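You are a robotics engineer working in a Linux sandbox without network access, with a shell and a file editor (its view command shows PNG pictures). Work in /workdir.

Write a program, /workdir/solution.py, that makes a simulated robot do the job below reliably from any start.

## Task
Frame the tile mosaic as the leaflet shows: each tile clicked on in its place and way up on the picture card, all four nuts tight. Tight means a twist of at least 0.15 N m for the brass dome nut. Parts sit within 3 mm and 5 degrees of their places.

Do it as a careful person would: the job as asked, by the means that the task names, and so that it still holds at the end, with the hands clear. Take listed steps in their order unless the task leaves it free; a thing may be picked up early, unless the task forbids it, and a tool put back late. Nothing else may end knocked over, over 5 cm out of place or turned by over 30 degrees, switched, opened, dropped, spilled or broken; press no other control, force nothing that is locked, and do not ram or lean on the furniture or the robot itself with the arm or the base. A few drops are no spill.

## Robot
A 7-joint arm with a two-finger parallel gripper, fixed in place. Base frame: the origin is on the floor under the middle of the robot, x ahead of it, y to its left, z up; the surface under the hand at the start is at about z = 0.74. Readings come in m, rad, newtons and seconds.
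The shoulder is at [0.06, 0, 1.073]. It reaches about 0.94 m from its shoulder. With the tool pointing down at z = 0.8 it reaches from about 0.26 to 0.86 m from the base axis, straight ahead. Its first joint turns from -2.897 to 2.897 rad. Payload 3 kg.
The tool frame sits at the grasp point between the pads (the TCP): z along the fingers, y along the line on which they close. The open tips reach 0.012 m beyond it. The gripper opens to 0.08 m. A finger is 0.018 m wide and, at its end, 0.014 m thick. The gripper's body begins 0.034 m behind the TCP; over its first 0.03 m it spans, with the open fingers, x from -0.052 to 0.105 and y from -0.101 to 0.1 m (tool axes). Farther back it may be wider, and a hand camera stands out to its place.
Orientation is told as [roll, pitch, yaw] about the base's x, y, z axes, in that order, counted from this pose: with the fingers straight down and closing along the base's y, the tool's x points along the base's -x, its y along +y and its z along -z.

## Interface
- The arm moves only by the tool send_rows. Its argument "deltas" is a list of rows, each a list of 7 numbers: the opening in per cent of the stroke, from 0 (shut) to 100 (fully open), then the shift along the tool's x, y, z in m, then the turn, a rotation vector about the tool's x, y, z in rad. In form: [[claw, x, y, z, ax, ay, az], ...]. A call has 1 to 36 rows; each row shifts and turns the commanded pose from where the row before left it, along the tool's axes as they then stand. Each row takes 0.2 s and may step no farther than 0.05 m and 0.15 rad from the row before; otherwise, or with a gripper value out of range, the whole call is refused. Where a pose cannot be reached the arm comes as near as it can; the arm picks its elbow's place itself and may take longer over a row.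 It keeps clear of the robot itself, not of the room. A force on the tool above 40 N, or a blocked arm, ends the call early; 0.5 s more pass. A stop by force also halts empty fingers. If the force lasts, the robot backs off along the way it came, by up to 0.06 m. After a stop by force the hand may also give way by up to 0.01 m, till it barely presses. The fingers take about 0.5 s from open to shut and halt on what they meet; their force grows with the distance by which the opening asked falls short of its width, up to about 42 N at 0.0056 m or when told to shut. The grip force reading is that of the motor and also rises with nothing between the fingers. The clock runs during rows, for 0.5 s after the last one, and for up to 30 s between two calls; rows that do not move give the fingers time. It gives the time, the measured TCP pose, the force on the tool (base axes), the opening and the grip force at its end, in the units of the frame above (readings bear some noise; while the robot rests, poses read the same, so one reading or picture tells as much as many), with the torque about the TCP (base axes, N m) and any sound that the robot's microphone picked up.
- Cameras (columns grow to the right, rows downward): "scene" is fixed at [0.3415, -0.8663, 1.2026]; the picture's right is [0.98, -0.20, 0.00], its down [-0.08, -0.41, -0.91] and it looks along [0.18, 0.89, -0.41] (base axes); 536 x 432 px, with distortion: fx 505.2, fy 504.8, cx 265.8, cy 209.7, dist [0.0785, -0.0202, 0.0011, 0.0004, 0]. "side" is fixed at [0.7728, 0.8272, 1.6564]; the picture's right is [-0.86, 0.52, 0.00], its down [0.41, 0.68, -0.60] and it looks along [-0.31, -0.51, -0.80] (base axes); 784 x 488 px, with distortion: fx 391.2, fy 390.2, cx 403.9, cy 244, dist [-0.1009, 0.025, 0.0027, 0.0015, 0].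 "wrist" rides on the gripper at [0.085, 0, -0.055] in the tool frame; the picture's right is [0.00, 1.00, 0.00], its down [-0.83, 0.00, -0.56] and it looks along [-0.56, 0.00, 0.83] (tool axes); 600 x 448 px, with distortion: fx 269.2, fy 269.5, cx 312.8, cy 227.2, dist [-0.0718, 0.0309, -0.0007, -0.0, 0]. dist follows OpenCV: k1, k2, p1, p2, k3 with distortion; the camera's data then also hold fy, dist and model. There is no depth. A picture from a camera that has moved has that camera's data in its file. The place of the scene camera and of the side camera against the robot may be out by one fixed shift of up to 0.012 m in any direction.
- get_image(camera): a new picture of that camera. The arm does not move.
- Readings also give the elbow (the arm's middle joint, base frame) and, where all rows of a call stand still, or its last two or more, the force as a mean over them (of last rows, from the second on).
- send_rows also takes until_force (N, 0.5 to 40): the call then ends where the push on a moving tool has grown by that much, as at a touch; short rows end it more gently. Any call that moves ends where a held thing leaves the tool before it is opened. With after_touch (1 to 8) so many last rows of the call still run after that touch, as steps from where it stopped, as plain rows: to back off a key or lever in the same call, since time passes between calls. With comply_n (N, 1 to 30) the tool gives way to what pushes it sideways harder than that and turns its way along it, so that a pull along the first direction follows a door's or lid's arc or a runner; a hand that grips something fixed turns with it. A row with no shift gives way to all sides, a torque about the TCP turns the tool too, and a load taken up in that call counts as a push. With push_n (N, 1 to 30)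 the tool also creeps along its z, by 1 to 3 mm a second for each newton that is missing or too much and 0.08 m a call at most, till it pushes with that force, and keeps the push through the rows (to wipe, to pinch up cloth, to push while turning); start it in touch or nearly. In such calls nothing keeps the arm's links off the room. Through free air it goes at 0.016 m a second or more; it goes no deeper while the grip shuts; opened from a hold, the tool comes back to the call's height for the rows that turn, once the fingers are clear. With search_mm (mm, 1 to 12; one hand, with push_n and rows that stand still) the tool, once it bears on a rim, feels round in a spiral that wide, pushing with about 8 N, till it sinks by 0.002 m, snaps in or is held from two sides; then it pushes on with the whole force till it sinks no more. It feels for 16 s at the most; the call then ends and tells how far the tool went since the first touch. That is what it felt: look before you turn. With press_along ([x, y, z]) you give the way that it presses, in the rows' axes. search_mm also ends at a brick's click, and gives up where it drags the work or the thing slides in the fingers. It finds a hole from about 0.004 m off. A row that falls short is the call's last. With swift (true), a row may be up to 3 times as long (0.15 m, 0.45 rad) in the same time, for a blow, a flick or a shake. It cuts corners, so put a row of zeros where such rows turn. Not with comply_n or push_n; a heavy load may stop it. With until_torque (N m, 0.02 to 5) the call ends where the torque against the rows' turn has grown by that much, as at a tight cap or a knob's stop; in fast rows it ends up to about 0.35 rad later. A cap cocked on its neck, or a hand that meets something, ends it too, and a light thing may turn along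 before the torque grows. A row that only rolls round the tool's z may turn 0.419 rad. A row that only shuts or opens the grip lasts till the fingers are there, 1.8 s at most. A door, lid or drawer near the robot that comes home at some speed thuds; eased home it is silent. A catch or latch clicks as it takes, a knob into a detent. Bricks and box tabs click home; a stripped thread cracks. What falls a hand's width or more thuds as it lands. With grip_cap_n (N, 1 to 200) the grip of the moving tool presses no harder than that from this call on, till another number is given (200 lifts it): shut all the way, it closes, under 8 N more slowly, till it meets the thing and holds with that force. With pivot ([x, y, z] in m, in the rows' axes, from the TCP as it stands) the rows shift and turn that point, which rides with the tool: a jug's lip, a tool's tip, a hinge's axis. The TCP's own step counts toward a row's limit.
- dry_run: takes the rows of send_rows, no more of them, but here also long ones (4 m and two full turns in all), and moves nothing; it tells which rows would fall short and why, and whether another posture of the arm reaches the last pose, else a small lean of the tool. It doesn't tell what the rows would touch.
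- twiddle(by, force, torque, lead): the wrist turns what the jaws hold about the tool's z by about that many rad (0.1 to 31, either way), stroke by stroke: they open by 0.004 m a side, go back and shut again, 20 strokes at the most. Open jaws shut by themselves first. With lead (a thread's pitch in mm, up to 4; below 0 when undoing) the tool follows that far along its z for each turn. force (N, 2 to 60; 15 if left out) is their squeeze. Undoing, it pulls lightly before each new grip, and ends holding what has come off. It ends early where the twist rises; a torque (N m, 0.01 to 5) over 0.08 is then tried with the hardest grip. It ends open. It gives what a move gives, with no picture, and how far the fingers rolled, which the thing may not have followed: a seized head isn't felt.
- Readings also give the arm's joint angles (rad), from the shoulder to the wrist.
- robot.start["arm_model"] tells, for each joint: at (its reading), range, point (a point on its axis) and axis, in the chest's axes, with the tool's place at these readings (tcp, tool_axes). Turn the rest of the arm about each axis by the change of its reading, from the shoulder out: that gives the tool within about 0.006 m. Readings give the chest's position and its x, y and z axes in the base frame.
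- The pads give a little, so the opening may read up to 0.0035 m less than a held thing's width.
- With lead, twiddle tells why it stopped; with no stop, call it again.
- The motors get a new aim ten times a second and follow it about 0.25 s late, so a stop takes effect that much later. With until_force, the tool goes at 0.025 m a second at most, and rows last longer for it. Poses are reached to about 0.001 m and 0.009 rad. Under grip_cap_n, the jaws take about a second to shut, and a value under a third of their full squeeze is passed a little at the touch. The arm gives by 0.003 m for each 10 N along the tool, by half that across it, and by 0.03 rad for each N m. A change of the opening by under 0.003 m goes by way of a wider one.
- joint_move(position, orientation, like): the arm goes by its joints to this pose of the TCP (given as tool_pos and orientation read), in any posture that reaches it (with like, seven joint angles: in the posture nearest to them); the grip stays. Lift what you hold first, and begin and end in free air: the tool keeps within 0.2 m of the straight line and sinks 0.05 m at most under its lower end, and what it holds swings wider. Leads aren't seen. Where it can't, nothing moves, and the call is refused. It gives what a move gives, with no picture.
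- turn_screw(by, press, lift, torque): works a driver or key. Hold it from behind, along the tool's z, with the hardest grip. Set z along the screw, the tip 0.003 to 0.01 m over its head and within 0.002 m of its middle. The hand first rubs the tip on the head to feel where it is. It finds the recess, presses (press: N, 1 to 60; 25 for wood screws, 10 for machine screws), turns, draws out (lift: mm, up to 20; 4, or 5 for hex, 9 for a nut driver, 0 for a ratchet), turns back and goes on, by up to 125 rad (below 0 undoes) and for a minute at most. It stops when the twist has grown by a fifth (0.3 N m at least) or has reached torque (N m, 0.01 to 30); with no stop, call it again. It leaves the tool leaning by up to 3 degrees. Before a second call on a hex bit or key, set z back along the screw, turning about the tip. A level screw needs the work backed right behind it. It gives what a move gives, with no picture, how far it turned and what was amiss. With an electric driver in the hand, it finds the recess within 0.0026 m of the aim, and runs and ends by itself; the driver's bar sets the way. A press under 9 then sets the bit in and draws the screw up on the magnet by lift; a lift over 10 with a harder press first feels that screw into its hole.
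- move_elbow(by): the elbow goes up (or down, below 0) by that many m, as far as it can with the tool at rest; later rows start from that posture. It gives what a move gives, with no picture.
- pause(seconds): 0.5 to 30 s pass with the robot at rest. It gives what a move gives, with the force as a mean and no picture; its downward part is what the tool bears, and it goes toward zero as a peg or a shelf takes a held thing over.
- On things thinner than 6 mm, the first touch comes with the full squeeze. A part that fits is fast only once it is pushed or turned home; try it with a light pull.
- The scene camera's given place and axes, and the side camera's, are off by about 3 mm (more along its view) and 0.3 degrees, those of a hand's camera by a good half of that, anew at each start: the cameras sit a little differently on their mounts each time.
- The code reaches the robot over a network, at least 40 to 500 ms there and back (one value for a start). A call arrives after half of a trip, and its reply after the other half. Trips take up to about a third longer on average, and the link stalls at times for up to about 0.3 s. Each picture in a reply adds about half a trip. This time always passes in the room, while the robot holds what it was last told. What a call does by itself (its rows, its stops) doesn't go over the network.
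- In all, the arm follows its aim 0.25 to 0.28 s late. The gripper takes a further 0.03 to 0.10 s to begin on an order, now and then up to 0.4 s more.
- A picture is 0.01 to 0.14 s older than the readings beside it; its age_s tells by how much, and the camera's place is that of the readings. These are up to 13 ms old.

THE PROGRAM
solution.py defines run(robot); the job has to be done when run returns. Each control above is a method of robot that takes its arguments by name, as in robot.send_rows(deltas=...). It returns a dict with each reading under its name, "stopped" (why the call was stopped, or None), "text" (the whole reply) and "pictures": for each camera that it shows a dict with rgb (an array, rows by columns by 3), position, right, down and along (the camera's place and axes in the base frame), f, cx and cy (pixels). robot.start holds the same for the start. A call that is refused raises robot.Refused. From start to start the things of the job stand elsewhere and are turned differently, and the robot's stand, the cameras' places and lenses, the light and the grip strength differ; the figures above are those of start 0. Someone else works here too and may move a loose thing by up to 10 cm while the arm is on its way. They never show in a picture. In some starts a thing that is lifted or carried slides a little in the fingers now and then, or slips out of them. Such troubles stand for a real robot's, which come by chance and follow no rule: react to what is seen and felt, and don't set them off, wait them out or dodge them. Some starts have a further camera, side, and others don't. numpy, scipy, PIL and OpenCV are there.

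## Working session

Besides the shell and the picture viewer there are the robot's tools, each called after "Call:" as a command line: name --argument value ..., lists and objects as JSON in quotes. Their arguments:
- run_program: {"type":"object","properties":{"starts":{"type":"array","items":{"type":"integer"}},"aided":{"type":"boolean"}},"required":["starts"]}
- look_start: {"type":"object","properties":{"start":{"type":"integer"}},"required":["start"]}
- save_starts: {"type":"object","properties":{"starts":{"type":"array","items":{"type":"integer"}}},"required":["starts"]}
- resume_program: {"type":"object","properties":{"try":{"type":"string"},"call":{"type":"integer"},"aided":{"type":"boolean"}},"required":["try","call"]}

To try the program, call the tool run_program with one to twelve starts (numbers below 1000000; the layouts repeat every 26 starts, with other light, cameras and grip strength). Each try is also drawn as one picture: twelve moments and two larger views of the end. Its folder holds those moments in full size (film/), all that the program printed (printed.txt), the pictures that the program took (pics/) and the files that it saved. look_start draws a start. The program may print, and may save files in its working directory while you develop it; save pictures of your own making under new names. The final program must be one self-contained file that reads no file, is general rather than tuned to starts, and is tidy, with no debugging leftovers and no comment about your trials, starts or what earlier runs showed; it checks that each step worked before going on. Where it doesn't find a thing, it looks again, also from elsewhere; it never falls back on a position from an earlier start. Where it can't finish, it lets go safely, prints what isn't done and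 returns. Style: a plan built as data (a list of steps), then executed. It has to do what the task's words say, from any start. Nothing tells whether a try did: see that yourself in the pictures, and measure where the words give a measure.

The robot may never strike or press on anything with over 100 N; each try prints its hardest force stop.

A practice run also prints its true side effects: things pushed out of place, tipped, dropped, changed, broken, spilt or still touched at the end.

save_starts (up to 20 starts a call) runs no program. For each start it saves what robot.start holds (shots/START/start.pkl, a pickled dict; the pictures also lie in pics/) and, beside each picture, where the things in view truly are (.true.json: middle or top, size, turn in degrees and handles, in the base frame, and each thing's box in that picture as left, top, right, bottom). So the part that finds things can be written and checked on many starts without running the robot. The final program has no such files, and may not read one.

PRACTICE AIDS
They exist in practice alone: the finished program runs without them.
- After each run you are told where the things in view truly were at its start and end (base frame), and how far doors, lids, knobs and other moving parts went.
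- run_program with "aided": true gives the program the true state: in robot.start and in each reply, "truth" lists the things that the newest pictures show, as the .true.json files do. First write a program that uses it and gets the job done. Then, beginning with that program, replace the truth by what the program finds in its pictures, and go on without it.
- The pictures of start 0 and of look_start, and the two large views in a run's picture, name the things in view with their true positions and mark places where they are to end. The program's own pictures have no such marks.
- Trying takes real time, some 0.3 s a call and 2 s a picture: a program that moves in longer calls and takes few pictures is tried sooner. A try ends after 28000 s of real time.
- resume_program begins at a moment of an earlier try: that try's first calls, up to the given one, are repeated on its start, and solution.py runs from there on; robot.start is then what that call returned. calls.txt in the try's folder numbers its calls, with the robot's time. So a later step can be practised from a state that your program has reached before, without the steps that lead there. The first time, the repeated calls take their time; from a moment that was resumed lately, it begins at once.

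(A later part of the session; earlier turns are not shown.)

```bash
cd /workdir; sed -n 60,195p src/g_job.py; cat src/e_stray.py
```

```text
    def spot_aim(self, x, y, distance, roll=0.0, steepest=0.5, z=0.0):
        """What viewpoint takes, for a point given in the bench's frame."""
        target = apply(self.bench.frame, (x, y, z))
        return target, distance, bearing(target) + roll, steepest

    # ------------------------------------------------------------ getting to know the table

    def find_board(self):
        first = 0.7 * bearing(self.arm.tool[:3, 3])
        aims = [((SHOULDER[0] + r * np.cos(angle), r * np.sin(angle), TABLE_GUESS), 0.49, angle, 0.35)
                for r in (0.53, 0.68) for angle in (first, 0.7, 0.0, -0.7, -1.4, 1.4)]
        for view in self.looks(*aims):
            board = spot_board(view)
            if board is not None:
                bench = Bench(board)
                if bench.measure_board([view], (0.006, 0.006, 0.006, 0, 0, 0.03), (0.006, 0.004, 0.003, 0.0015, 0.001)) > 0.55:
                    self.bench = Bench(bench.board)
                    return
        raise Trouble("the board is nowhere to be seen")

    def calibrate(self):
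        """Find the camera's true mount and the board's pose together, from views all round the board."""
        bench = self.bench
        views = list(self.looks(self.spot_aim(0, -0.02, 0.24, np.pi, 0.35), self.spot_aim(0, -0.02, 0.26, np.pi / 2, 0.1),
                                self.spot_aim(0, -0.02, 0.24, 0, 0.1), self.spot_aim(0, 0, 0.3, 0, -0.4),
                                self.spot_aim(0, -0.02, 0.28, -1.3, -0.3)))

        def fit(board):
            change, support = fit_edges(views, bench.board_edges(),
                                        lambda x, view: inverse(view.tool @ CAMERA @ nudge(x[6:])) @ board @ nudge(x),
                                        [0.004] * 3 + [0.0003, 0.0003, 0.01] + [0.002] * 3 + [0.004] * 3,
                                        (0.005, 0.003, 0.002, 0.0015, 0.001, 0.001))
            return support, board @ nudge(change), CAMERA @ nudge(change[6:])

        support, board, mount = max((fit(guess) for guess in [bench.board, *map(spot_board, views)] if guess is not None),
                                    key=lambda result: result[0])
        print("calib", len(views), support)
        if len(views) < 4 or support < 0.6:
            raise Trouble("the views of the board do not agree")
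        self.eye.mount = mount
        self.bench = Bench(board)
        self.bench.map_table(views)

    def read_picture_card(self):
        ahead = yaw_of(self.bench.frame) + np.pi / 2
        aims = [(apply(self.bench.frame, (x, 0.2, 0.09)), distance, ahead, lean)
                for distance, lean in ((0.3, -0.45), (0.36, -0.25)) for x in (0.19, 0.3, 0.05, -0.2)]
        for view in self.looks(*aims):
            cells = read_card(view)
            if cells:
                self.bench.matcher = TileMatcher(cells)
                return
        raise Trouble("the picture card cannot be read")

    def survey(self):
        """Find all loose parts anew; while some are lacking, look from further places."""
        bench = self.bench
        side = 1 if apply(inverse(bench.frame), self.arm.tool[:3, 3])[0] > 0 else -1
        views = list(self.looks(*(self.spot_aim(side * x, y, 0.45) for x, y in ((0.44, 0), (0, -0.12), (-0.44, 0)))))
        bench.loose = []
        bench.map_table(views)
        bench.take_stock(views)
        further = self.looks(*(self.spot_aim(side * x, y, 0.36, roll, 0.3) for roll in (1.3, -1.3)
                               for x, y in ((-0.42, -0.08), (0, -0.1), (0.42, -0.08))))
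        while any(bench.lacking(kind) for kind in KINDS) and (view := next(further, None)):
            bench.take_stock([view])

    def seek_stray(self, place):
        """Look for the stray, further and further afield. It is astray no more if it is in the place or lies flat."""
        bench, last = self.bench, self.stray
        bench.loose = [part for part in bench.loose if part is not last]
        here = apply(inverse(bench.frame), last.middle())[:2]
        afield = sorted(lattice(span(0.44, 0.22), [-0.13, 0.07]), key=lambda spot: np.linalg.norm(spot - here))
        distance = 0.32 if last.kind is LONG_RAIL else 0.24
        for x, y, range_ in [(*here, distance), (*here, distance + 0.07), *((*spot, 0.32) for spot in afield)]:
            views = list(self.looks(*(self.spot_aim(x, y, range_, roll, 0.2, 0.02) for roll in (-1.5, 0, 1.5, 3))))
            bench.measure_board(views)
            found = views and locate_stray(bench, views, Part(last.kind, bench.frame @ pose((x, y, 0)), cell=last.cell))
            if found:
                break
        else:
            raise Trouble(f"the {last.kind.name} is lost")
        seat, flat = bench.seat_under(found, place), bench.lying_flat(found)
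        print("stray", len(views), apply(inverse(bench.frame), found.middle()) * 1e3, round(tilt_of(found.pose), 2), seat is not None, bool(flat))
        if seat is not None:
            bench.fitted[place] = Part(found.kind, seat, cell=found.cell)
        else:
            bench.loose.append(flat or found)
        self.stray = None if flat or seat is not None else found

    def doubt(self, part, reason):
        """The part is not as was thought. A stray will be sought anew, any other together with all loose parts."""
        self.bench.loose = [other for other in self.bench.loose if self.stray and other is not part]
        return Trouble(reason)

    def lose(self, place, reason):
        """The part in the place is not as it should be: it is a stray, and the steps for the place are to be done again."""
        self.stray = self.bench.fitted.pop(place).moved(self.bench.board)
        self.done = {step for step in self.done if step.place is not place}
        return Trouble(reason)

    # ------------------------------------------------------------ taking and laying down

    def hover(self, grasp):
        """Look closely at the part, for it may have been moved, and open the jaws just above it. Returns the tool's goal."""
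        arm, bench, part = self.arm, self.bench, grasp.part
        others = [other for other in bench.parts() if other is not part and apart(other.pose, part.pose) < 0.3]
        views = []
        arm.claw = 100.0
        if part.kind in RAILS:
            across = min((yaw_of(part.pose) + side * np.pi / 2 for side in (1, -1)),
                         key=lambda yaw: abs(wrap(yaw - bearing(part.middle()))))
            views += self.looks((part.middle(), 0.07 + part.kind.size[0] / 2, across, 0.4))
        views.append(self.look(raised(grasp.tool, HOVER)))
        found = measure(views, part, others=others, reaches=(0.007, 0.004, 0.002, 0.001))
        quality = measure(views[-1:], found, LOOSE if self.stray else LYING, others, (0.002, 0.001)).quality
        print("close", round(quality, 2), (found.middle() - part.middle()) * 1e3)
        if quality < 0.5 or (part.kind is TILE and tilt_of(part.pose) < 0.5 and bench.matcher.contradicts(views[-1], found)):
            raise self.doubt(part, f"the {part.kind.name} does not lie as it did")
        tool = found.pose @ inverse(part.pose) @ grasp.tool
        part.pose = found.pose
        arm.claw = 100 * grasp.opening / STROKE
        arm.settle(raised(tool, 0.024), within=0.001)
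        return tool

    def drag(self, grasp):
        """Press the finger tips on the part and draw it along."""
        arm, part = self.arm, grasp.part
        self.hover(grasp)
        if not arm.sink(0.032, 0.002, 3):
            raise self.doubt(part, f"the fingers do not meet the {part.kind.name}")
        start = arm.tool
        arm.follow(route(start, pose(grasp.stroke) @ start, 0.004), push_n=5)
        part.pose = pose((*(arm.tool - start)[:2, 3], 0)) @ part.pose
        if not self.stray:
            self.bench.loose = []
# ---------------------------------------------------------------- finding a part that has fallen

def spot_strays(bench, views, kind, point):
    """Rough poses, the likeliest first, of parts of this kind near the point, at any height and any way up."""
    near = np.linalg.norm(plane(bench.frame, bench.XS, bench.YS, 0)[..., :2] - point[:2], axis=-1) < 0.14 + kind.size[0] / 2
    near &= bench.YS[:, None] < bench.stand_foot + 0.03
    relief, spotted = bench.relief(), []
    for top in np.arange(0.011, 0.056, 0.012 if kind in RAILS else 0.005):
        rgbs, tints, sights = map(np.array, zip(*(bench.resample(view, top) for view in views)))
        free = (sights.sum(0) >= min(2, len(views))) & (relief < top - 0.005) & near

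        def agreed(layers):
            return (layers * sights).sum(0) / np.maximum(sights.sum(0), 1)

        def add(spots, depth, turn=(0, 0, 0)):
            for *_, row, column, yaw, score in spots:
                frame = bench.frame @ flat_pose(bench.XS[0] + CELL * column, bench.YS[0] + CELL * row,
                                                max(top, 2 * depth) - depth - kind.size[2] / 2, yaw)
                spotted.append(Part(kind, frame, score).turned(turn))

        if kind is NUT:
            add(spot_nuts(agreed(brassiness(tints)) ** 2, free, 0.25, 0.7), 0.004)
        elif kind is TILE:
            field = agreed(np.array([edge_field(rgb) for rgb in rgbs]))
            add(spot_outlines(field, free, TILE_SIDE, TILE_SIDE), TILE_HEIGHT / 2)
            if top > TILE_SIDE - 0.003:
                add(spot_outlines(field, free, TILE_SIDE, TILE_HEIGHT), TILE_SIDE / 2, (np.pi / 2, 0, 0))
        else:
            add(spot_rails(agreed(brownness(tints)), free, [kind]), RAIL_HEIGHT / 2)
    return sorted(spotted, key=lambda part: -part.quality)


def ways_up(part):
    """The ways in which a part that was spotted from above may lie."""
    eighths = np.arange(8) * np.pi / 4
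    if part.kind is NUT:
        return [part] + [part.turned(np.pi / 2 * np.array([np.cos(a), np.sin(a), 0])) for a in eighths]
    if part.kind is TILE:
        return [part] + [part.turned(0.25 * np.array([np.cos(a), np.sin(a), 0])) for a in eighths[::2]]
    return [part.turned((a, 0, 0)) for a in eighths]


def shows_hollow(views, part):
    """Whether the middle of the part's top is much darker than its rim, as a nut's thread and a tile's socket are."""
    radius = 0.4 * part.kind.size[0] * (0.75 if part.kind is NUT else 1)
    points = apply(part.pose, [(0, 0, part.kind.size[2])] + [(radius * np.cos(a), radius * np.sin(a), part.kind.size[2])
                                                              for a in np.arange(12) * np.pi / 6])
    light = np.array([view.colours(points, 0.001)[0].sum(1) for view in views if view.sees(points[:1])])
    print('   hollow', np.round(light[:, 0] / np.median(light[:, 1:], axis=1), 2))
    return len(light) > 0 and np.median(light[:, 0] / np.median(light[:, 1:], axis=1)) < 0.7


def face_up(matcher, views, tile, cell):
    """The tile with its axes set by the pattern of the cell; None if it is another tile or none at all."""
    best, likeness = None, np.zeros((len(matcher.YAWS), len(STUDS)))
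    for side in (tile, tile.turned((np.pi, 0, 0))):
        for view in views:
            if view.sees(side.middle()) and unit(view.camera[:3, 3] - side.middle()) @ side.pose[:3, 2] > 0.25:
                seen = matcher.face(view, side)
                if seen.max() > likeness.max():
                    best, likeness = side, seen
    yaw, likest = np.unravel_index(likeness.argmax(), likeness.shape)
    print('   face', likest, cell, round(likeness.max(), 2), round(likeness[:, cell].max(), 2))
    if likeness.max() > 0.62:
        quarters = np.round(matcher.YAWS[yaw] / (np.pi / 2))
        return Part(TILE, best.turned((0, 0, quarters * np.pi / 2)).pose, tile.quality, cell) if likest == cell else None
    if shows_hollow(views, tile):
        return Part(TILE, tile.turned((np.pi, 0, 0)).pose, tile.quality - 0.2, cell)
    return None


def locate_stray(bench, views, stray):
    """The part that fell, measured where it now lies; None if the views do not show it."""
    kind, others, found = stray.kind, bench.parts(), []

    def merit(part):
        return part.quality - apart(part.pose, stray.pose) + (0.06 if kind is NUT and tilt_of(part.pose) < 0.5 else 0)

    def fitted(guess):
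        close = [other for other in others if distance_to(other.solid(), guess.footprint()).min() < 0.04]
        return max((measure(views, way, LOOSE, close, (0.006, 0.004, 0.003, 0.002, 0.001)) for way in ways_up(guess)), key=merit)

    for guess in spot_strays(bench, views, kind, stray.middle())[:4 if kind in RAILS else 20]:
        if not any(np.linalg.norm(guess.middle() - part.middle()) < 0.012 and part.quality > 0.75 for part in found):
            found.append(fitted(guess))
    found.sort(key=merit, reverse=True)
    for part in sorted(found + [fitted(part) for part in found[:2]], key=merit, reverse=True):
        print('  ', np.round(apply(inverse(bench.frame), part.middle()) * 1e3), round(tilt_of(part.pose), 2), round(part.quality, 2))
        if part.quality < 0.55 or distance_to(bench.solid(), part.middle()) < 0.002 and kind is not NUT:
            continue
        if kind is TILE:
            part = face_up(bench.matcher, views, part, stray.cell)
        elif kind is NUT and tilt_of(part.pose) < 0.8 and shows_hollow(views, part):
            part = part.turned((np.pi, 0, 0))
        if part:
            gap = part.corners()[:, 2].min() - bench.frame[2, 3]
            return part.moved(pose((0, 0, -gap))) if gap < 0.004 else part
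    return None
```

```bash
cd /workdir; cat src/d_arm.py src/e_bench.py
```

```text
# ---------------------------------------------------------------- the arm

class Trouble(Exception):
    """Something went wrong that a fresh attempt may mend."""


def hand_pose(position, yaw, lean=0.0, bank=0.0):
    """A pose of the tool. At yaw 0 the camera is on the side of -x; a lean swings the fingers toward its side."""
    return pose(position, Rotation.from_euler("xyz", (bank, lean, yaw)).as_matrix() @ TOOL_DOWN)


def hand_angles(tool):
    """Yaw, lean and bank of a pose of the tool."""
    return Rotation.from_matrix(tool[:3, :3] @ TOOL_DOWN).as_euler("xyz")[::-1].copy()


def bearing(point):
    return np.arctan2(point[1] - SHOULDER[1], point[0] - SHOULDER[0])


def unwound(roll):
    middle = np.mean(ROLL_RANGE)
    return middle + wrap(roll - middle)


def roll_of(tool):
    return unwound(hand_angles(tool)[0] - bearing(tool[:3, 3]))


def stretch(tool):
    """The distance from the shoulder to the wrist."""
    x, y, z = apply(inverse(tool), SHOULDER) + (0, 0, WRIST_BACK)
    return np.hypot(z, np.hypot(x, y) - WRIST_ASIDE)


def reach_left(tool):
    """How much of the arm's length the pose leaves to spare; below 0 also where the wrist cannot turn that far."""
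    x, y, _ = apply(inverse(tool), SHOULDER)
    outward = tool[:2, 2] @ unit(tool[:2, 3] - SHOULDER[:2])
    if outward > 0.68 or not ROLL_RANGE[0] + 0.15 < unwound(np.arctan2(y, x)) < ROLL_RANGE[1] - 0.15:
        return -1.0
    return min(ARM_LENGTH - stretch(tool), stretch(tool) - ARM_FOLDED)


def in_reach(tool, spare=0.007):
    return reach_left(tool) > spare


def route(start, goal, step=0.04):
    """Poses along the straight line to the goal, bent to stay within reach; the wrist rolls the way its range allows."""
    first, last = (np.r_[end[:3, 3], roll_of(end), hand_angles(end)[1:]] for end in (start, goal))
    count = max(np.linalg.norm(last[:3] - first[:3]) / step, np.linalg.norm(last[3:] - first[3:]) / 0.12)
    states = np.linspace(first, last, int(count) + 2)
    out = states[:, :2] - SHOULDER[:2]
    ranges = np.linalg.norm(out, axis=1, keepdims=True)
    states[:, :2] = SHOULDER[:2] + unit(out) * np.maximum(ranges, min(0.38, ranges[0, 0], ranges[-1, 0]))
    poses = [hand_pose(state[:3], state[3] + bearing(state), *state[4:]) for state in states[1:]]
    longest = max(ARM_LENGTH - 0.015, stretch(start), stretch(goal))
    return [pose((*(-1.1 * max(stretch(tool) - longest, 0) * way), 0)) @ tool for tool, way in zip(poses, unit(out[1:]))]


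class Arm:
    """Motions of the hand. Each is planned from the pose last read, which takes up what the joints' friction left."""

    def __init__(self, robot):
        self.robot = robot
        self.reading = robot.start
        self.claw = 100.0
        self.load = None    # the opening at which the jaws hold a part
        self.clicks = 0     # tiles heard to click on, less those heard to spring off

    @property
    def tool(self):
        return hand_pose(self.reading["tool_pos"], *self.reading["orientation"][::-1])

    @property
    def width(self):
        return self.reading["width"]

    def listen(self, reply):
        heard = str(reply.get("heard"))
        self.clicks += heard.count("snap") - heard.count("pop")
        return reply

    def call(self, control, **arguments):
        """Run one of the robot's controls; returns why it stopped early, if it did."""
        try:
            self.reading = self.listen(getattr(self.robot, control)(**arguments))
        except self.robot.Refused as refusal:
            raise Trouble(f"the robot refused a move ({refusal})") from None
        if self.load and abs(self.width - self.load) > 0.004:
            self.load = None
            raise Trouble("the part has slipped from the jaws")
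        return self.reading["stopped"]

    def still(self, count):
        return [[self.claw, 0, 0, 0, 0, 0, 0]] * count

    def follow(self, poses, rest=0, **options):
        """Pass through the poses, then rest for some rows; returns why it stopped early, if it did."""
        rows = []
        for here, there in zip([self.tool, *poses], poses):
            change = inverse(here) @ there
            count = int(max(np.linalg.norm(change[:3, 3]) / 0.048, np.linalg.norm(turn_of(change)) / 0.145)) + 1
            shift, turn = change[:3, 3] / count, turn_of(change) / count
            rows += [[self.claw, *(shift @ pose(turn=k * turn)[:3, :3]).tolist(), *turn.tolist()] for k in range(count)]
        rows += self.still(rest)
        for first in range(0, len(rows), 36):
            stopped = self.call("send_rows", deltas=rows[first:first + 36], **options)
            if stopped:
                return stopped
        return None

    def move(self, *goals, rest=2, step=0.04):
        """Go through free air to one goal after the other."""
        poses = []
        for start, goal in zip([self.tool, *goals], goals):
            poses += poses[-1:] + route(start, goal, step)
        stopped = self.follow(poses, rest)
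        miss = inverse(self.tool) @ goals[-1]
        if stopped or np.linalg.norm(miss[:3, 3]) > 0.012 or np.linalg.norm(turn_of(miss)) > 0.06:
            raise Trouble(f"the arm fell short ({stopped or 'out of reach'})")

    def unwind(self):
        """Near its own axis the shoulder may swing round; if it has, go high up and take the plain posture again."""
        if abs(self.reading["joint angles"][2]) < 1.6:
            return
        angle, roll = bearing(self.tool[:3, 3]), np.clip(roll_of(self.tool), -1.0, 2.5)
        high = hand_pose(SHOULDER + (0.48 * np.cos(angle), 0.48 * np.sin(angle), 0.06), angle + roll)
        self.follow(route(self.tool, raised(self.tool, 0.05)) + route(raised(self.tool, 0.05), high))
        self.call("joint_move", position=high[:3, 3].tolist(), orientation=hand_angles(high)[::-1].tolist(),
                  like=[float(angle), 0.0, 0.0, 1.8, 0.0, 1.3, float(-roll)])

    def settle(self, goal, within=0.0005):
        """Go to a pose nearby and correct the hand's place until it is there."""
        for _ in range(4):
            if (apart(self.tool, goal) < within and abs(self.tool[2, 3] - goal[2, 3]) < 0.0015
                    and abs(wrap(yaw_of(self.tool) - yaw_of(goal))) < 10 * within):
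                return
            self.move(goal, step=0.02)

    def sink(self, depth, step, force):
        """Go straight down until the push grows by the force; tells whether it met something."""
        return bool(self.follow(route(self.tool, raised(self.tool, -depth), step), until_force=force))

    def rise(self, height, step=0.01):
        self.move(raised(self.tool, height), rest=0, step=step)

    def roll(self, angle, step, **options):
        """Turn about the tool's axis, following the thread; returns why it stopped early, if it did."""
        count = int(abs(angle) / step) + 1
        row = [self.claw, 0, 0, float(THREAD_PITCH * angle / (2 * np.pi * count)), 0, 0, float(angle / count)]
        return self.call("send_rows", deltas=[row] * count, **options)

    def set_jaws(self, opening, **options):
        self.claw = float(np.clip(100 * opening / STROKE, 0, 100))
        if self.call("send_rows", deltas=self.still(1), **options):
            self.call("send_rows", deltas=self.still(1))

    def grip(self, force):
        self.set_jaws(0, grip_cap_n=force)

    def picture(self):
        return self.listen(self.robot.get_image(camera="wrist"))["pictures"]["wrist"]


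# ---------------------------------------------------------------- the work place

class Bench:
    """What is known of the table: the board, the parts on and beside it, the bare places and the stands behind."""
    XS, YS = span(0.72, CELL), span(0.4, CELL)
    STAND_SLOPE, STAND_HEIGHT = 0.44, 0.29

    def __init__(self, board):
        self.frame = flat_pose(*board[:3, 3], yaw_of(board))    # stays as it is; its y points away from the robot
        self.board = board
        self.fitted = {}                                        # place -> part, in the board's frame
        self.loose = []
        self.matcher = None
        self.bare = np.zeros((len(self.YS), len(self.XS)), bool)
        self.table = self.bare.copy()
        self.stand_foot = np.full(len(self.XS), 0.125)

    def board_solid(self):
        """The board with all that is on it, in its own frame."""
        blocks = [((0, 0, BOARD_SIZE[2] / 2), BOARD_SIZE)]
        blocks += [((x, y, top / 2), (side, side, top)) for x, y in STUDS
                   for side, top in ((STUD_SIDE, STUD_TOP), (PLINTH_SIDE, SEAT_HEIGHT))]
        blocks += [((x, y, BOLT_TOP / 2), (0.006, 0.006, BOLT_TOP)) for x, y in BOLTS]
        return ([(pose(centre), np.array(size) / 2) for centre, size in blocks]
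                + [block for part in self.fitted.values() for block in part.solid()])

    def solid(self, *left_out):
        """All that a finger might meet, but for the table, the stands and the loose parts that are left out."""
        return ([(self.frame @ pose(centre), np.array(size) / 2) for centre, size in CLEATS]
                + [(self.board @ frame, half) for frame, half in self.board_solid()]
                + [block for part in self.loose if part not in left_out for block in part.solid()])

    def parts(self):
        return [part.moved(self.board) for part in self.fitted.values()] + self.loose

    def board_edges(self):
        tiles = {place.cell: part for place, part in self.fitted.items() if place.kind is TILE}
        return np.vstack([BOARD_EDGES] + [moved_edges(tiles[cell].pose, TILE.edges) if cell in tiles
                                          else moved_edges(pose((x, y, SEAT_HEIGHT)), STUD_EDGES)
                                          for cell, (x, y) in enumerate(STUDS)])

    def measure_board(self, views, spread=(0.002, 0.002, 0, 0, 0, 0.01), reaches=(0.003, 0.0015, 0.001), held=None):
        """Fit the board anew, for it has play in its jig; returns the share of its edges that the views confirm."""
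        solid = self.board_solid() + (held.moved(inverse(self.board)).solid() if held else [])
        change, support = fit_edges(views, self.board_edges(), lambda x, view: inverse(view.camera) @ self.board @ nudge(x),
                                    spread, reaches, solid)
        if support > 0.4:
            self.board = self.board @ nudge(change)
        return support

    def stand_clearance(self, points):
        """How far the points stay in front of the leaflet and the card, which lean away from the board."""
        x, y, z = apply(inverse(self.frame), points).T
        gap = np.interp(x, self.XS, self.stand_foot) + self.STAND_SLOPE * z - y
        return np.maximum(gap, z - self.STAND_HEIGHT).min()

    def resample(self, view, height):
        """The view laid on a level raster: colours, tints against the table's, and what is in sight."""
        rgb, seen = view.colours(plane(self.frame, self.XS, self.YS, height), CELL)
        x, y = np.meshgrid(np.abs(self.XS), self.YS)
        table = seen & (x < 0.55) & (y > -0.24) & (y < 0.125) & ((x > 0.215) | (y < -0.115))
        tints = tint(rgb)
        return rgb, tints - np.median(tints[table] if table.any() else tints[seen], axis=0), seen

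    def cells(self, points):
        """Rows and columns of points in the raster."""
        x, y, _ = apply(inverse(self.frame), points).T
        return tuple(np.clip(np.round((values - axis[0]) / CELL).astype(int), 0, len(axis) - 1)
                     for values, axis in ((y, self.YS), (x, self.XS)))

    def relief(self):
        """Raster of the heights of the board and of the parts that are known."""
        heights = np.zeros(self.table.shape, np.float32)
        blocks = [apply(frame, lattice(*zip(-half, half))) for frame, half in self.solid()]
        for corners in sorted(blocks, key=lambda corners: corners[:, 2].max()):
            rim = cv2.convexHull(np.int32(self.cells(corners)[::-1]).T.copy())
            cv2.fillConvexPoly(heights, rim, corners[:, 2].max() - self.frame[2, 3])
        return heights

    def map_table(self, views):
        """Note where the table shows bare, and where the stands rise from it."""
        for view in views:
            _, tints, seen = self.resample(view, 0)
            self.bare |= seen & (np.abs(box_mean(tints, 3) - (0, 0.05, -0.1)) < (0.07, 0.1, 0.5)).all(-1)
        _, labels, sizes, _ = cv2.connectedComponentsWithStats(cv2.morphologyEx(np.uint8(self.bare), cv2.MORPH_OPEN, disc(2)))
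        table = (labels > 0) & (sizes[labels, cv2.CC_STAT_AREA] * CELL ** 2 > 0.015)
        stands = cv2.morphologyEx(np.uint8(~table & (self.YS > 0.12)[:, None]), cv2.MORPH_OPEN, np.ones((39, 21), np.uint8))
        on_table = table[(self.YS > -0.2) & (self.YS < 0.12)].mean(0) > 0.1
        foot = np.where(stands.any(0) & (on_table | (np.abs(self.XS) < 0.4)), self.YS[stands.argmax(0)], self.YS[-1])
        self.stand_foot = cv2.erode(foot[None], np.ones((1, 15), np.uint8))[0]
        self.table |= table

    def spot_parts(self, view):
        """Rough poses of the parts that the view shows, as if they lay on the table."""
        rgb, tints, seen = self.resample(view, TILE_HEIGHT)
        seen = seen & (self.YS[:, None] < self.stand_foot)
        eye = apply(inverse(self.frame), view.camera[:3, 3])

        def lying(kind, height, row, column, yaw, *more):
            spot = np.array([self.XS[0] + CELL * column, self.YS[0] + CELL * row, TILE_HEIGHT])
            x, y, _ = eye + (spot - eye) * (eye[2] - height) / (eye[2] - TILE_HEIGHT)
            return Part(kind, self.frame @ flat_pose(x, y, 0, yaw), *more)

        return ([lying(TILE, TILE_HEIGHT, *tile) for tile in self.matcher.spot(rgb, cv2.erode(np.uint8(seen), disc(11)) > 0)]
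                + [lying(kind, 0.012, *rail) for kind, *rail in spot_rails(brownness(tints), seen)]
                + [lying(NUT, 0.008, *nut) for nut in spot_nuts(brassiness(tints), cv2.erode(np.uint8(seen), disc(6)))])

    def lacking(self, kind):
        """How many parts of this kind are neither on the board nor known to lie about."""
        return kind.count - sum(part.kind is kind for part in [*self.fitted.values(), *self.loose])

    def take_stock(self, views):
        """Add to the loose parts those that the views show, where their edges bear them out and nothing else is."""
        spotted = [(part, view) for view in views for part in self.spot_parts(view)]
        for part, view in sorted(spotted, key=lambda pair: (KINDS.index(pair[0].kind), -pair[0].quality)):
            known = [other.cell for other in [*self.fitted.values(), *self.loose] if other.kind is TILE]
            core = part.moved(pose((0, 0, 0.006))).footprint(-0.008)
            if not self.lacking(part.kind) or part.cell in known or distance_to(self.solid(), core).min() < 0.001:
                continue
            found = measure([view], part, reaches=(0.006, 0.004, 0.002, 0.001))
            if found.quality > max(0.3, {TILE: 2.2 - 2 * part.quality, NUT: 0.5}.get(part.kind, 1.1 - part.quality)):
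                self.loose.append(found)
                under = np.zeros(self.table.shape, np.uint8)
                under[self.cells(found.footprint())] = 1
                self.table |= cv2.dilate(under, disc(9)) > 0

    def lying_flat(self, part):
        """The part set level on the table if that is how it lies, else None."""
        if tilt_of(part.pose) > (0.35 if part.kind is NUT else 0.1) or part.pose[2, 3] > self.frame[2, 3] + 0.004:
            return None
        return Part(part.kind, flat_pose(*part.middle()[:2], self.frame[2, 3], yaw_of(part.pose)), part.quality, part.cell)

    def seat_under(self, part, place):
        """The part's pose on the board if it sits in the place, be it a nut that is not screwed down; else None."""
        on_board = inverse(self.board) @ part.pose
        if part.kind is NUT:
            height = on_board[2, 3] - place.seat[2, 3]
            on_bolt = apart(on_board, place.seat) < 0.003 and tilt_of(on_board) < 0.25 and height < THREAD_LENGTH + 0.002
            return raised(place.seat, np.clip(height, 0, THREAD_LENGTH)) if on_bolt else None
        misses = [(seat, inverse(seat) @ on_board) for seat in place.seats()]
        return next((seat for seat, miss in misses
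                     if np.linalg.norm(miss[:3, 3]) < 0.003 and np.linalg.norm(turn_of(miss)) < 0.08), None)

    def bears(self, part):
        """Whether there is table or jig under the part."""
        under = part.footprint(0.01)
        jig = (np.abs(apply(inverse(self.frame), under)[:, :2]) < np.array(BOARD_SIZE[:2]) / 2 + 0.03).all(1)
        return (self.table[self.cells(under)] | jig).mean() > 0.9

    def has_room(self, part, margin):
        """Whether the part could lie there, on the table and clear of everything else by the margin."""
        around = part.moved(pose((0, 0, 0.006))).footprint(margin)
        return (self.table[self.cells(around)].mean() > 0.97 and self.stand_clearance(around) > 0.02
                and distance_to(self.solid(), around).min() > 0.005)
```

```bash
cd /workdir; cat src/b_view.py src/c_spot.py
```

```text
# ---------------------------------------------------------------- pictures

class Eye:
    """Calibration of the wrist camera: its true mount, and the shift of its reported place against the tool's."""

    def __init__(self):
        self.mount = CAMERA
        self.shifts = []
        self.shift = np.zeros(3)

    def view(self, picture, reading):
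        view = View(self, picture, reading["width"])
        self.shifts.append((view.reported @ inverse(CAMERA))[:3, 3] - reading["tool_pos"])
        self.shift = np.median(self.shifts, axis=0)
        return view


def read_pixels(image, pixels):
    """The image, interpolated at pixel coordinates of any shape."""
    flat = np.clip(pixels, -1e4, 1e4).reshape(-1, 2).astype(np.float32)
    padded = np.pad(flat, ((0, -len(flat) % 1024), (0, 0))).reshape(-1, 1024, 2)
    values = cv2.remap(image, padded, None, cv2.INTER_LINEAR, borderMode=cv2.BORDER_REPLICATE)
    return values.reshape(-1, *image.shape[2:])[:len(flat)].reshape(pixels.shape[:-1] + image.shape[2:])


class View:
    """One picture of the wrist camera."""

    def __init__(self, eye, picture, opening):
        self.eye = eye
        self.rgb = np.asarray(picture["rgb"], np.float32)
        u, _, vt = np.linalg.svd(np.array([picture["right"], picture["down"], picture["along"]], float).T)
        self.reported = pose(picture["position"], u @ vt)
        self.focal = np.array([picture["f"], picture.get("fy", picture["f"])])
        self.centre = np.array([picture["cx"], picture["cy"]])
        self.distortion = np.array(picture.get("dist", np.zeros(5)), float)
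        smooth = cv2.GaussianBlur(16 * np.sqrt(self.rgb), (0, 0), 0.6)
        self.slopes = [cv2.Scharr(smooth, -1, dx, 1 - dx, scale=1 / 32) for dx in (1, 0)]
        self.clear = self.clear_of_hand(opening)

    @property
    def tool(self):
        return pose(-self.eye.shift) @ self.reported @ inverse(CAMERA)

    @property
    def camera(self):
        return self.tool @ self.eye.mount

    def clear_of_hand(self, opening):
        """Mask of the pixels that neither the fingers nor the gripper's body cover."""
        mask = np.zeros(self.rgb.shape[:2], np.uint8)
        mask[3:-3, 4:-3] = 1
        to_camera = inverse(self.eye.mount)
        inner = opening / 2 + 0.0015
        pieces = [lattice([-0.009, 0.009], [inner, inner + 0.0135], [0.0125, -0.011]),
                  np.vstack([lattice([-0.0105, 0.0105], [inner + 0.002, inner + 0.016], [-0.009]),
                             lattice([-0.012, 0.012], [inner + 0.003, inner + 0.028], [-0.024, -0.04])])]
        for piece, side in itertools.product(pieces, (1, -1)):
            corners = self.pixels(apply(to_camera, piece * (1, side, 1)))
            cv2.fillConvexPoly(mask, cv2.convexHull(np.round(corners).astype(np.int32)), 0)
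        mask[int(self.pixels(apply(to_camera, (0.019, 0, -0.034)))[1]):] = 0
        return mask

    def pixels(self, points):
        """Pixels of points given in the camera's frame."""
        depth = np.maximum(points[..., 2], 1e-3)
        x, y = points[..., 0] / depth, points[..., 1] / depth
        k1, k2, p1, p2, k3 = self.distortion
        r = np.minimum(x * x + y * y, 4.0)
        scale = 1 + r * (k1 + r * (k2 + r * k3))
        bent = [x * scale + 2 * p1 * x * y + p2 * (r + 2 * x * x), y * scale + p1 * (r + 2 * y * y) + 2 * p2 * x * y]
        return np.stack(bent, -1) * self.focal + self.centre

    def project(self, points):
        return self.pixels(apply(inverse(self.camera), points))

    def shows(self, pixels):
        return read_pixels(self.clear, np.round(pixels)) > 0

    def sees(self, points):
        return self.shows(self.project(points))

    def colours(self, points, step):
        """Colours at points about a step apart, and which of the points are in sight."""
        pixels = self.project(points)
        seen = self.shows(pixels)
        ranges = np.linalg.norm(points[seen] - self.camera[:3, 3], axis=-1)
        spacing = step * self.focal[0] / np.median(ranges) if seen.any() else 1.0
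        image = cv2.GaussianBlur(self.rgb, (0, 0), 0.4 * spacing) if spacing > 1.3 else self.rgb
        return read_pixels(image, pixels), seen

    def ray(self, pixels):
        """Directions, in the base frame, of the rays through pixels."""
        matrix = np.array([[self.focal[0], 0, self.centre[0]], [0, self.focal[1], self.centre[1]], [0, 0, 1]])
        ideal = cv2.undistortPoints(np.array(pixels, float).reshape(-1, 1, 2), matrix, self.distortion)[:, 0]
        return unit(np.c_[ideal, np.ones(len(ideal))]) @ self.camera[:3, :3].T


def plane(frame, xs, ys, z):
    """A raster of points at height z in the frame; its rows go with y and its columns with x."""
    return apply(frame, lattice(ys, xs, [z])[:, [1, 0, 2]]).reshape(len(ys), len(xs), 3)


# ---------------------------------------------------------------- measuring by edges

def outline(view, edges, to_camera, solid, creases):
    """The edge samples of a body that the view shows: points in the body's frame and their normals in the picture.

    The solid, in the body's frame too, hides what lies behind it. Without edges the body is a nut.
    """
    eye = inverse(to_camera)[:3, 3]
    if edges is None:
        angles = np.linspace(0, 2 * np.pi, 48, endpoint=False)
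        normals = np.c_[np.cos(angles), np.sin(angles)]
        points = NUT_SKIN[np.argmax(view.pixels(apply(to_camera, NUT_SKIN)) @ normals.T, axis=0)]
    else:
        facing = np.einsum("nfk,nk->nf", edges[:, 2:], unit(eye - edges[:, 0]))
        wanted = (facing.max(1) > 0.03) & ((facing.min(1) < 0.03) | (creases & (facing.min(1) > 0.25)))
        points, tangents = edges[wanted, 0], edges[wanted, 1]
        along = unit(view.pixels(apply(to_camera, points + 1e-4 * tangents)) - view.pixels(apply(to_camera, points)))
        normals = along[:, ::-1] * (1, -1)
    if not len(points):
        return points, normals
    keep = view.shows(view.pixels(apply(to_camera, points))) & ~hidden_by(solid, eye, points)
    return points[keep], normals[keep]


def edge_strength(view, pixels, normals):
    """How sharply the colour changes along the normals."""
    along = normals[..., ::-1] * (1, -1)
    slope = sum(read_pixels(image, pixels + side * along) * normals[..., axis, None]
                for side in (-1.2, 0, 1.2) for axis, image in enumerate(view.slopes))
    return np.linalg.norm(slope, axis=-1) / 3


def nearest_edges(view, pixels, normals, reach):
    """For each pixel the offset along its normal to the best edge within reach, and whether there is one."""
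    offsets = np.linspace(-1, 1, 25) * reach[:, None]
    strength = edge_strength(view, pixels[:, None] + offsets[..., None] * normals[:, None], normals[:, None])
    peaks = (strength[:, 1:-1] >= strength[:, :-2]) & (strength[:, 1:-1] > strength[:, 2:])
    merit = peaks * strength[:, 1:-1] * np.exp(-1.5 * np.linspace(-1, 1, 25)[1:-1] ** 2)
    rows, best = np.arange(len(pixels)), merit.argmax(1) + 1
    near = np.clip(strength - 0.7 * strength[rows, best, None], 0, None)
    near *= np.abs(offsets - offsets[rows, best, None]) < 1.3
    offset = (near * offsets).sum(1) / (near.sum(1) + 1e-9)
    found = (merit.max(1) > 0) & (strength[rows, best] > 3.0)
    return offset, found & view.shows(pixels + offset[:, None] * normals)


def fit_edges(views, edges, to_camera, spread, reaches, solid=()):
    """The parameters that lay a body's edges on those in the views, and the share of them that is confirmed.

    to_camera(parameters, view) is the body's pose in that camera; spread is each parameter's prior deviation from 0;
    reaches are the distances, in m, over which edges are sought in one round after the other.
    """
    spread = np.array(spread, float)
    free = np.flatnonzero(spread)
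    values, support = np.zeros(len(spread)), 0.0
    for reach in reaches:
        matches, sought = [], 0
        for view in views:
            frame = to_camera(values, view)
            points, normals = outline(view, edges, frame, solid, creases=reach < 0.002)
            if len(points):
                seen = apply(frame, points)
                pixels = view.pixels(seen)
                window = np.maximum(reach * view.focal[0] / seen[:, 2], 2.0)
                offset, found = nearest_edges(view, pixels, normals, window)
                target = (pixels * normals).sum(1) + offset
                matches.append((view, points[found], normals[found], target[found], window[found]))
                sought += len(points)
        if sum(len(match[1]) for match in matches) < 12:
            return values, 0.0

        def misses(trial):
            return np.concatenate([(view.pixels(apply(to_camera(trial, view), points)) * normals).sum(1) - target
                                   for view, points, normals, target, _ in matches])

        scale = 0.25 * np.concatenate([match[4] for match in matches])
        for _ in range(4):
            miss = misses(values)
            slopes = np.array([(misses(values + 1e-5 * step) - miss) / 1e-5 for step in np.eye(len(values))[free]]).T
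            weighted = slopes.T / (1 + (miss / scale) ** 2)
            values[free] -= np.linalg.solve(weighted @ slopes + np.diag(spread[free] ** -2),
                                            weighted @ miss + values[free] / spread[free] ** 2)
        support = np.sum(np.abs(misses(values)) < 1.0) / sought
    return values, support


LYING = (0.004, 0.004, 0, 0, 0, 0.1)
LOOSE = (0.004, 0.004, 0.004, 0.1, 0.1, 0.1)


def measure(views, part, spread=LYING, others=(), reaches=(0.004, 0.003, 0.0015, 0.001)):
    """The part with its pose fitted to the views; its quality is the share of its edges that they confirm."""
    own = [part] if part.kind in RAILS else []
    solid = [(inverse(part.pose) @ frame, half) for other in [*own, *others] for frame, half in other.solid()]
    middle = pose(part.middle())
    about_middle = inverse(middle) @ part.pose
    change, support = fit_edges(views, part.kind.edges, lambda x, view: inverse(view.camera) @ middle @ nudge(x) @ about_middle,
                                spread, reaches, solid)
    return Part(part.kind, middle @ nudge(change) @ about_middle, support, part.cell)


# ---------------------------------------------------------------- spotting things

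CELL = 0.002    # raster of the top-down resamplings


def box_mean(image, width, height=None):
    return cv2.blur(image, (int(width) | 1, int(height or width) | 1), borderType=cv2.BORDER_CONSTANT)


def disc(radius):
    return (np.hypot(*np.meshgrid(span(np.ceil(radius), 1), span(np.ceil(radius), 1))) <= radius).astype(np.uint8)


def peaks(score, floor, radius):
    """Rows and columns of the local maxima above the floor, best first."""
    score = score.copy()
    while score.max() > floor:
        row, column = np.unravel_index(score.argmax(), score.shape)
        yield row, column
        cv2.circle(score, (int(column), int(row)), int(radius), float(floor), -1)


def tint(rgb):
    """Colours as log red over green, log green over blue and log green."""
    logs = np.log(np.maximum(rgb, 0) + 8)
    return np.stack([logs[..., 0] - logs[..., 1], logs[..., 1] - logs[..., 2], logs[..., 1]], -1)


def spot_board(view):
    """The board's pose by its ten light studs, its y pointing away from the robot; None unless all are in sight."""
    step = 0.003
    xs, ys = view.camera[0, 3] + span(0.6, step), view.camera[1, 3] + span(0.6, step)
    points = plane(np.eye(4), xs, ys, TABLE_GUESS + STUD_TOP)
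    rgb, seen = view.colours(points, step)
    light = np.log(rgb.min(-1) + 8)
    inner, middle, outer = (box_mean(light, side) for side in (5, 9, 15))
    response = np.minimum(inner - (225 * outer - 81 * middle) / 144, 0.5) * seen
    response = cv2.dilate(response.astype(np.float32), disc(1))
    best, board = 0.2, None
    for yaw in np.radians(np.arange(0, 180, 1.5)):
        shifts = np.round(apply(flat_pose(0, 0, 0, yaw), np.c_[STUDS, np.zeros(10)]) / step).astype(int)
        layers = np.array([np.roll(response, (-dy, -dx), (0, 1)) for dx, dy, _ in shifts])
        score = np.minimum(layers.mean(0), 2 * layers.min(0)).astype(np.float32)
        score = cv2.blur(score, (3, 3))
        if score.max() > best:
            best = score.max()
            x, y, _ = points[np.unravel_index(score.argmax(), score.shape)]
            away = (x - SHOULDER[0]) * -np.sin(yaw) + y * np.cos(yaw) > 0
            board = flat_pose(x, y, TABLE_GUESS, yaw if away else yaw - np.pi)
    return board


def read_card(view):
    """The ten cells of the picture card as small upright images, row by row; None if its grey panel is not in sight."""
    side, rim = 33, 4
    panel = lattice(np.arange(2 * side) + 0.5, np.arange(5 * side) + 0.5).reshape(2 * side, 5 * side, 2)[..., ::-1]
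    from_middle = np.abs(panel % side - side / 2).max(-1)
    light = cv2.GaussianBlur(view.rgb.min(-1), (0, 0), 0.7)
    to_camera = view.camera[:3, :3]
    best, cells = 1.1, None
    for level in np.arange(50, 200, 8):
        dark = cv2.morphologyEx((light < level).astype(np.uint8), cv2.MORPH_OPEN, disc(1))
        for contour in cv2.findContours(dark, cv2.RETR_LIST, cv2.CHAIN_APPROX_NONE)[0]:
            if cv2.contourArea(contour) < 8000 or not view.shows(contour[:, 0]).all():
                continue
            rays = view.ray(contour[:, 0]) @ to_camera
            hull = cv2.convexHull((view.focal[0] * rays[:, :2] / rays[:, 2:]).astype(np.float32))
            corners = cv2.approxPolyDP(hull, 0.03 * cv2.arcLength(hull, True), True)[:, 0]
            if len(corners) != 4 or cv2.contourArea(corners) < 0.9 * cv2.contourArea(hull):
                continue
            corners = upright_corners(np.c_[corners / view.focal[0], np.ones(4)], to_camera)
            mapping = cv2.getPerspectiveTransform(np.float32([(0, 0), (5, 0), (5, 2), (0, 2)]) * side, corners)
            ideal = cv2.perspectiveTransform(panel.astype(np.float32), mapping)
            image = read_pixels(cv2.GaussianBlur(view.rgb, (0, 0), 0.6), view.pixels(np.dstack([ideal, np.ones(ideal.shape[:2])])))
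            gaps = (from_middle > side / 2 - rim + 1) & (box_mean(np.ones(from_middle.shape), 3) > 0.99)
            unlike = np.linalg.norm(tint(image) - np.median(tint(image)[gaps], axis=0), axis=-1)
            inside = (unlike * (from_middle < side / 2 - rim - 1)).reshape(2, side, 5, side).mean((1, 3))
            contrast = inside.min() / unlike[gaps].mean()
            if contrast > best:
                best = contrast
                cells = [image[r * side + rim:(r + 1) * side - rim, c * side + rim:(c + 1) * side - rim]
                         for r in range(2) for c in range(5)]
    return cells


def upright_corners(rays, to_base):
    """The four rays to an upright rectangle, as ideal picture points from its top left corner clockwise."""
    if np.cross(rays[1] - rays[0], rays[2] - rays[1])[2] < 0:
        rays = rays[::-1]
    heights = unit(rays @ to_base.T)[:, 2]
    first = np.argmax(heights + np.roll(heights, -1))
    return np.roll(rays, -first, axis=0)[:, :2].astype(np.float32)


class TileMatcher:
    """Compares patches of a top-down resampling with the card's cells, turned every way."""
    REACH = 16
    YAWS = np.radians(np.arange(0, 360, 6))
    HUE_SHARE = 0.45    # how much of a patch's mean colour counts beside its pattern

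    def __init__(self, cells):
        offsets = lattice(span(self.REACH, 1), span(self.REACH, 1))[:, ::-1]
        middle = (len(cells[0]) - 1) / 2
        masks, patterns = [], []
        for yaw in self.YAWS:
            local = offsets @ flat_pose(0, 0, 0, yaw)[:2, :2]
            mask = np.abs(local).max(1) < middle - 0.4
            turned = np.array([read_pixels(np.sqrt(cell), middle + local * (1, -1)) for cell in cells])
            means = turned[:, mask].mean(1, keepdims=True)
            masks.append(mask)
            patterns.append(((turned - means) * mask[:, None]).reshape(len(cells), -1))
        self.masks, self.patterns = np.float32(masks), np.float32(patterns)
        self.counts = self.masks.sum(1)
        self.hues = self.hue(np.array([np.sqrt(cell).mean((0, 1)) for cell in cells]))
        self.norms = np.sqrt((self.patterns ** 2).sum(2) / self.counts[:, None] + (self.hues ** 2).sum(1))

    def hue(self, colour):
        return self.HUE_SHARE * (colour - colour.mean(-1, keepdims=True))

    def compare(self, rgb, rows, columns):
        """Likeness, up to 1, of the patches round these raster points, by point, yaw and cell."""
        padded = np.pad(np.sqrt(np.maximum(rgb, 0)), [(self.REACH, self.REACH)] * 2 + [(0, 0)], "edge")
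        windows = np.lib.stride_tricks.sliding_window_view(padded, (2 * self.REACH + 1,) * 2, (0, 1))
        patches = windows[rows, columns].reshape(len(rows), 3, -1)
        means = (patches @ self.masks.T / self.counts).transpose(0, 2, 1)
        variance = (patches ** 2).sum(1) @ self.masks.T / self.counts - (means ** 2).sum(2)
        product = patches.transpose(0, 2, 1).reshape(len(rows), -1) @ self.patterns.reshape(-1, patches[0].size).T
        product = product.reshape(len(rows), len(self.YAWS), -1) / self.counts[:, None] + self.hue(means) @ self.hues.T
        norms = np.sqrt(np.maximum(variance, 0) + (self.hue(means) ** 2).sum(2) + 0.3)
        return product / norms[..., None] / self.norms

    def spot(self, rgb, allowed):
        """(row, column, yaw, likeness, cell) of every tile in the allowed part of the raster."""
        roots = np.sqrt(np.maximum(rgb, 0))
        busy = (box_mean(roots ** 2, 13) - box_mean(roots, 13) ** 2).sum(-1) > 1.0
        rows, columns = 2 * np.array(np.nonzero((busy & allowed)[::2, ::2]))
        score = np.zeros(allowed.shape, np.float32)
        for start in range(0, len(rows), 2000):
            chunk = rows[start:start + 2000], columns[start:start + 2000]
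            score[chunk] = self.compare(rgb, *chunk).max((1, 2))
        for row, column in peaks(score, 0.62, 18):
            near = np.clip(lattice(span(2, 1), span(2, 1)).astype(int) + (row, column), 0, np.array(score.shape) - 1)
            likeness = self.compare(rgb, *near.T)
            best, yaw, cell = np.unravel_index(likeness.argmax(), likeness.shape)
            yield *near[best], self.YAWS[yaw], likeness.max(), cell

    def face(self, view, tile):
        """Likeness, by yaw and cell, of what the view shows where the tile's face should be."""
        steps = span(self.REACH * CELL, CELL)
        rgb, _ = view.colours(plane(tile.pose, steps, steps, TILE_HEIGHT), CELL)
        return self.compare(rgb, [self.REACH], [self.REACH])[0]

    def contradicts(self, view, tile):
        """Whether the view plainly shows another tile at this one's pose, or shows it another way up."""
        likeness = self.face(view, tile)
        return likeness.max() > max(0.7, likeness[[-1, 0, 1], tile.cell].max() + 0.08)


def brownness(tints):
    brown = np.exp(-(((tints[..., 0] - 0.29) / 0.19) ** 2 + ((tints[..., 1] - 0.25) / 0.3) ** 2) ** 2)
    return brown * (tints[..., 2] < -0.12)


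def spot_rails(brown, seen, kinds=RAILS):
    """(kind, row, column, yaw, score) of the bars in a raster of brownness."""
    brown = np.float32(brown * seen)
    labels = cv2.connectedComponents(cv2.dilate(np.uint8(box_mean(brown, 5) > 0.6), disc(5)))[1]
    for label in range(1, labels.max() + 1):
        spots = np.argwhere(labels == label)
        middle, reach = (spots.min(0) + spots.max(0)) / 2, int(np.hypot(*np.ptp(spots, axis=0)) / 2) + 10
        piece = brown * (labels == label)
        while piece.sum() > 500:
            found = best_bar(piece, np.float32(seen), middle, reach, kinds)
            if found[4] < 0.62:
                break
            yield found
            kind, row, column, yaw, _ = found
            bar = cv2.boxPoints(((float(column), float(row)), (kind.size[0] / CELL + 8, 17), float(np.degrees(yaw))))
            cv2.fillConvexPoly(piece, np.round(bar).astype(np.int32), 0)


def best_bar(brown, seen, middle, reach, kinds):
    best = (None, 0, 0, 0, 0)
    for yaw in np.radians(np.arange(0, 180, 1.5)):
        turn = flat_pose(0, 0, 0, yaw)[:2, :2]
        to_raster = np.c_[turn, middle[::-1] - turn @ (reach, reach)]
        level, sight = (cv2.warpAffine(image, to_raster, (2 * reach + 1,) * 2, flags=cv2.INTER_LINEAR | cv2.WARP_INVERSE_MAP)
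                        for image in (brown, seen))
        beyond = box_mean(level + 1 - sight, 7, 7)
        core = cv2.GaussianBlur(level, (1, 17), 0, sigmaY=3)
        for kind in kinds:
            cells = kind.size[0] / CELL
            ends = np.maximum(*(np.roll(beyond, side * int(cells / 2 + 6), 1) for side in (1, -1)))
            score = box_mean(core, cells, 1) - 0.35 * ends + (0.06 if kind is LONG_RAIL else 0)
            if score.max() > best[4]:
                row, column = np.unravel_index(score.argmax(), score.shape)
                best = (kind, *(to_raster @ (column, row, 1))[::-1], yaw, score.max())
    return best


def brassiness(tints):
    return np.clip((tints[..., 1] - 0.2) / 0.3, 0, 1) * (tints[..., 0] > -0.1) * (tints[..., 0] < 0.45 * tints[..., 1])


def spot_nuts(brass, allowed, floor=0.45, apart_from_brass=2.0):
    """(row, column, yaw, score) of the discs in a raster of brassiness."""
    inner = np.pad(disc(5), 7).astype(np.float32)
    ring = (disc(12) - np.pad(disc(8), 4)).astype(np.float32)
    score = cv2.filter2D(np.float32(brass), -1, inner / inner.sum() - apart_from_brass * ring / ring.sum()) * allowed
    for row, column in peaks(score, floor, 9):
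        yield row, column, 0.0, score[row, column]


def edge_field(rgb):
    """The edges of a raster as complex numbers of size up to 1, at twice the angle of their normals."""
    roots = cv2.GaussianBlur(16 * np.sqrt(np.maximum(rgb, 0)), (0, 0), 0.7)
    slope = cv2.Scharr(roots, -1, 1, 0, scale=1 / 32) + 1j * cv2.Scharr(roots, -1, 0, 1, scale=1 / 32)
    return (slope ** 2).sum(-1) / ((np.abs(slope) ** 2).sum(-1) + 60)


def spot_outlines(field, allowed, length, width):
    """(row, column, yaw, score) of the rectangles of this size in an edge field."""
    rows, columns = np.nonzero(allowed)
    along = np.linspace(-0.8, 0.8, 5)
    sides = np.array([along + 1j, along - 1j, 1 + 1j * along, -1 + 1j * along])
    sides = (sides.real * length + 1j * sides.imag * width) / (2 * CELL)
    padded = np.pad(field, 20).astype(np.complex64)
    score, best_yaw = np.zeros((2, *allowed.shape), np.float32)
    for yaw in np.radians(np.arange(0, 90 if length == width else 180, 6)):
        spots = np.round(sides * np.exp(1j * yaw))[..., None] + (20 + 20j)
        across = (padded * np.exp(-2j * yaw)).real[rows + spots.imag.astype(int), columns + spots.real.astype(int)]
        fit = np.maximum(across.mean(1) * [[-1], [-1], [1], [1]] + 0.1, 0).prod(0) ** 0.25
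        better = fit > score[rows, columns]
        score[rows[better], columns[better]], best_yaw[rows[better], columns[better]] = fit[better], yaw
    for row, column in peaks(score, 0.3, 6):
        yield row, column, best_yaw[row, column], score[row, column]
```

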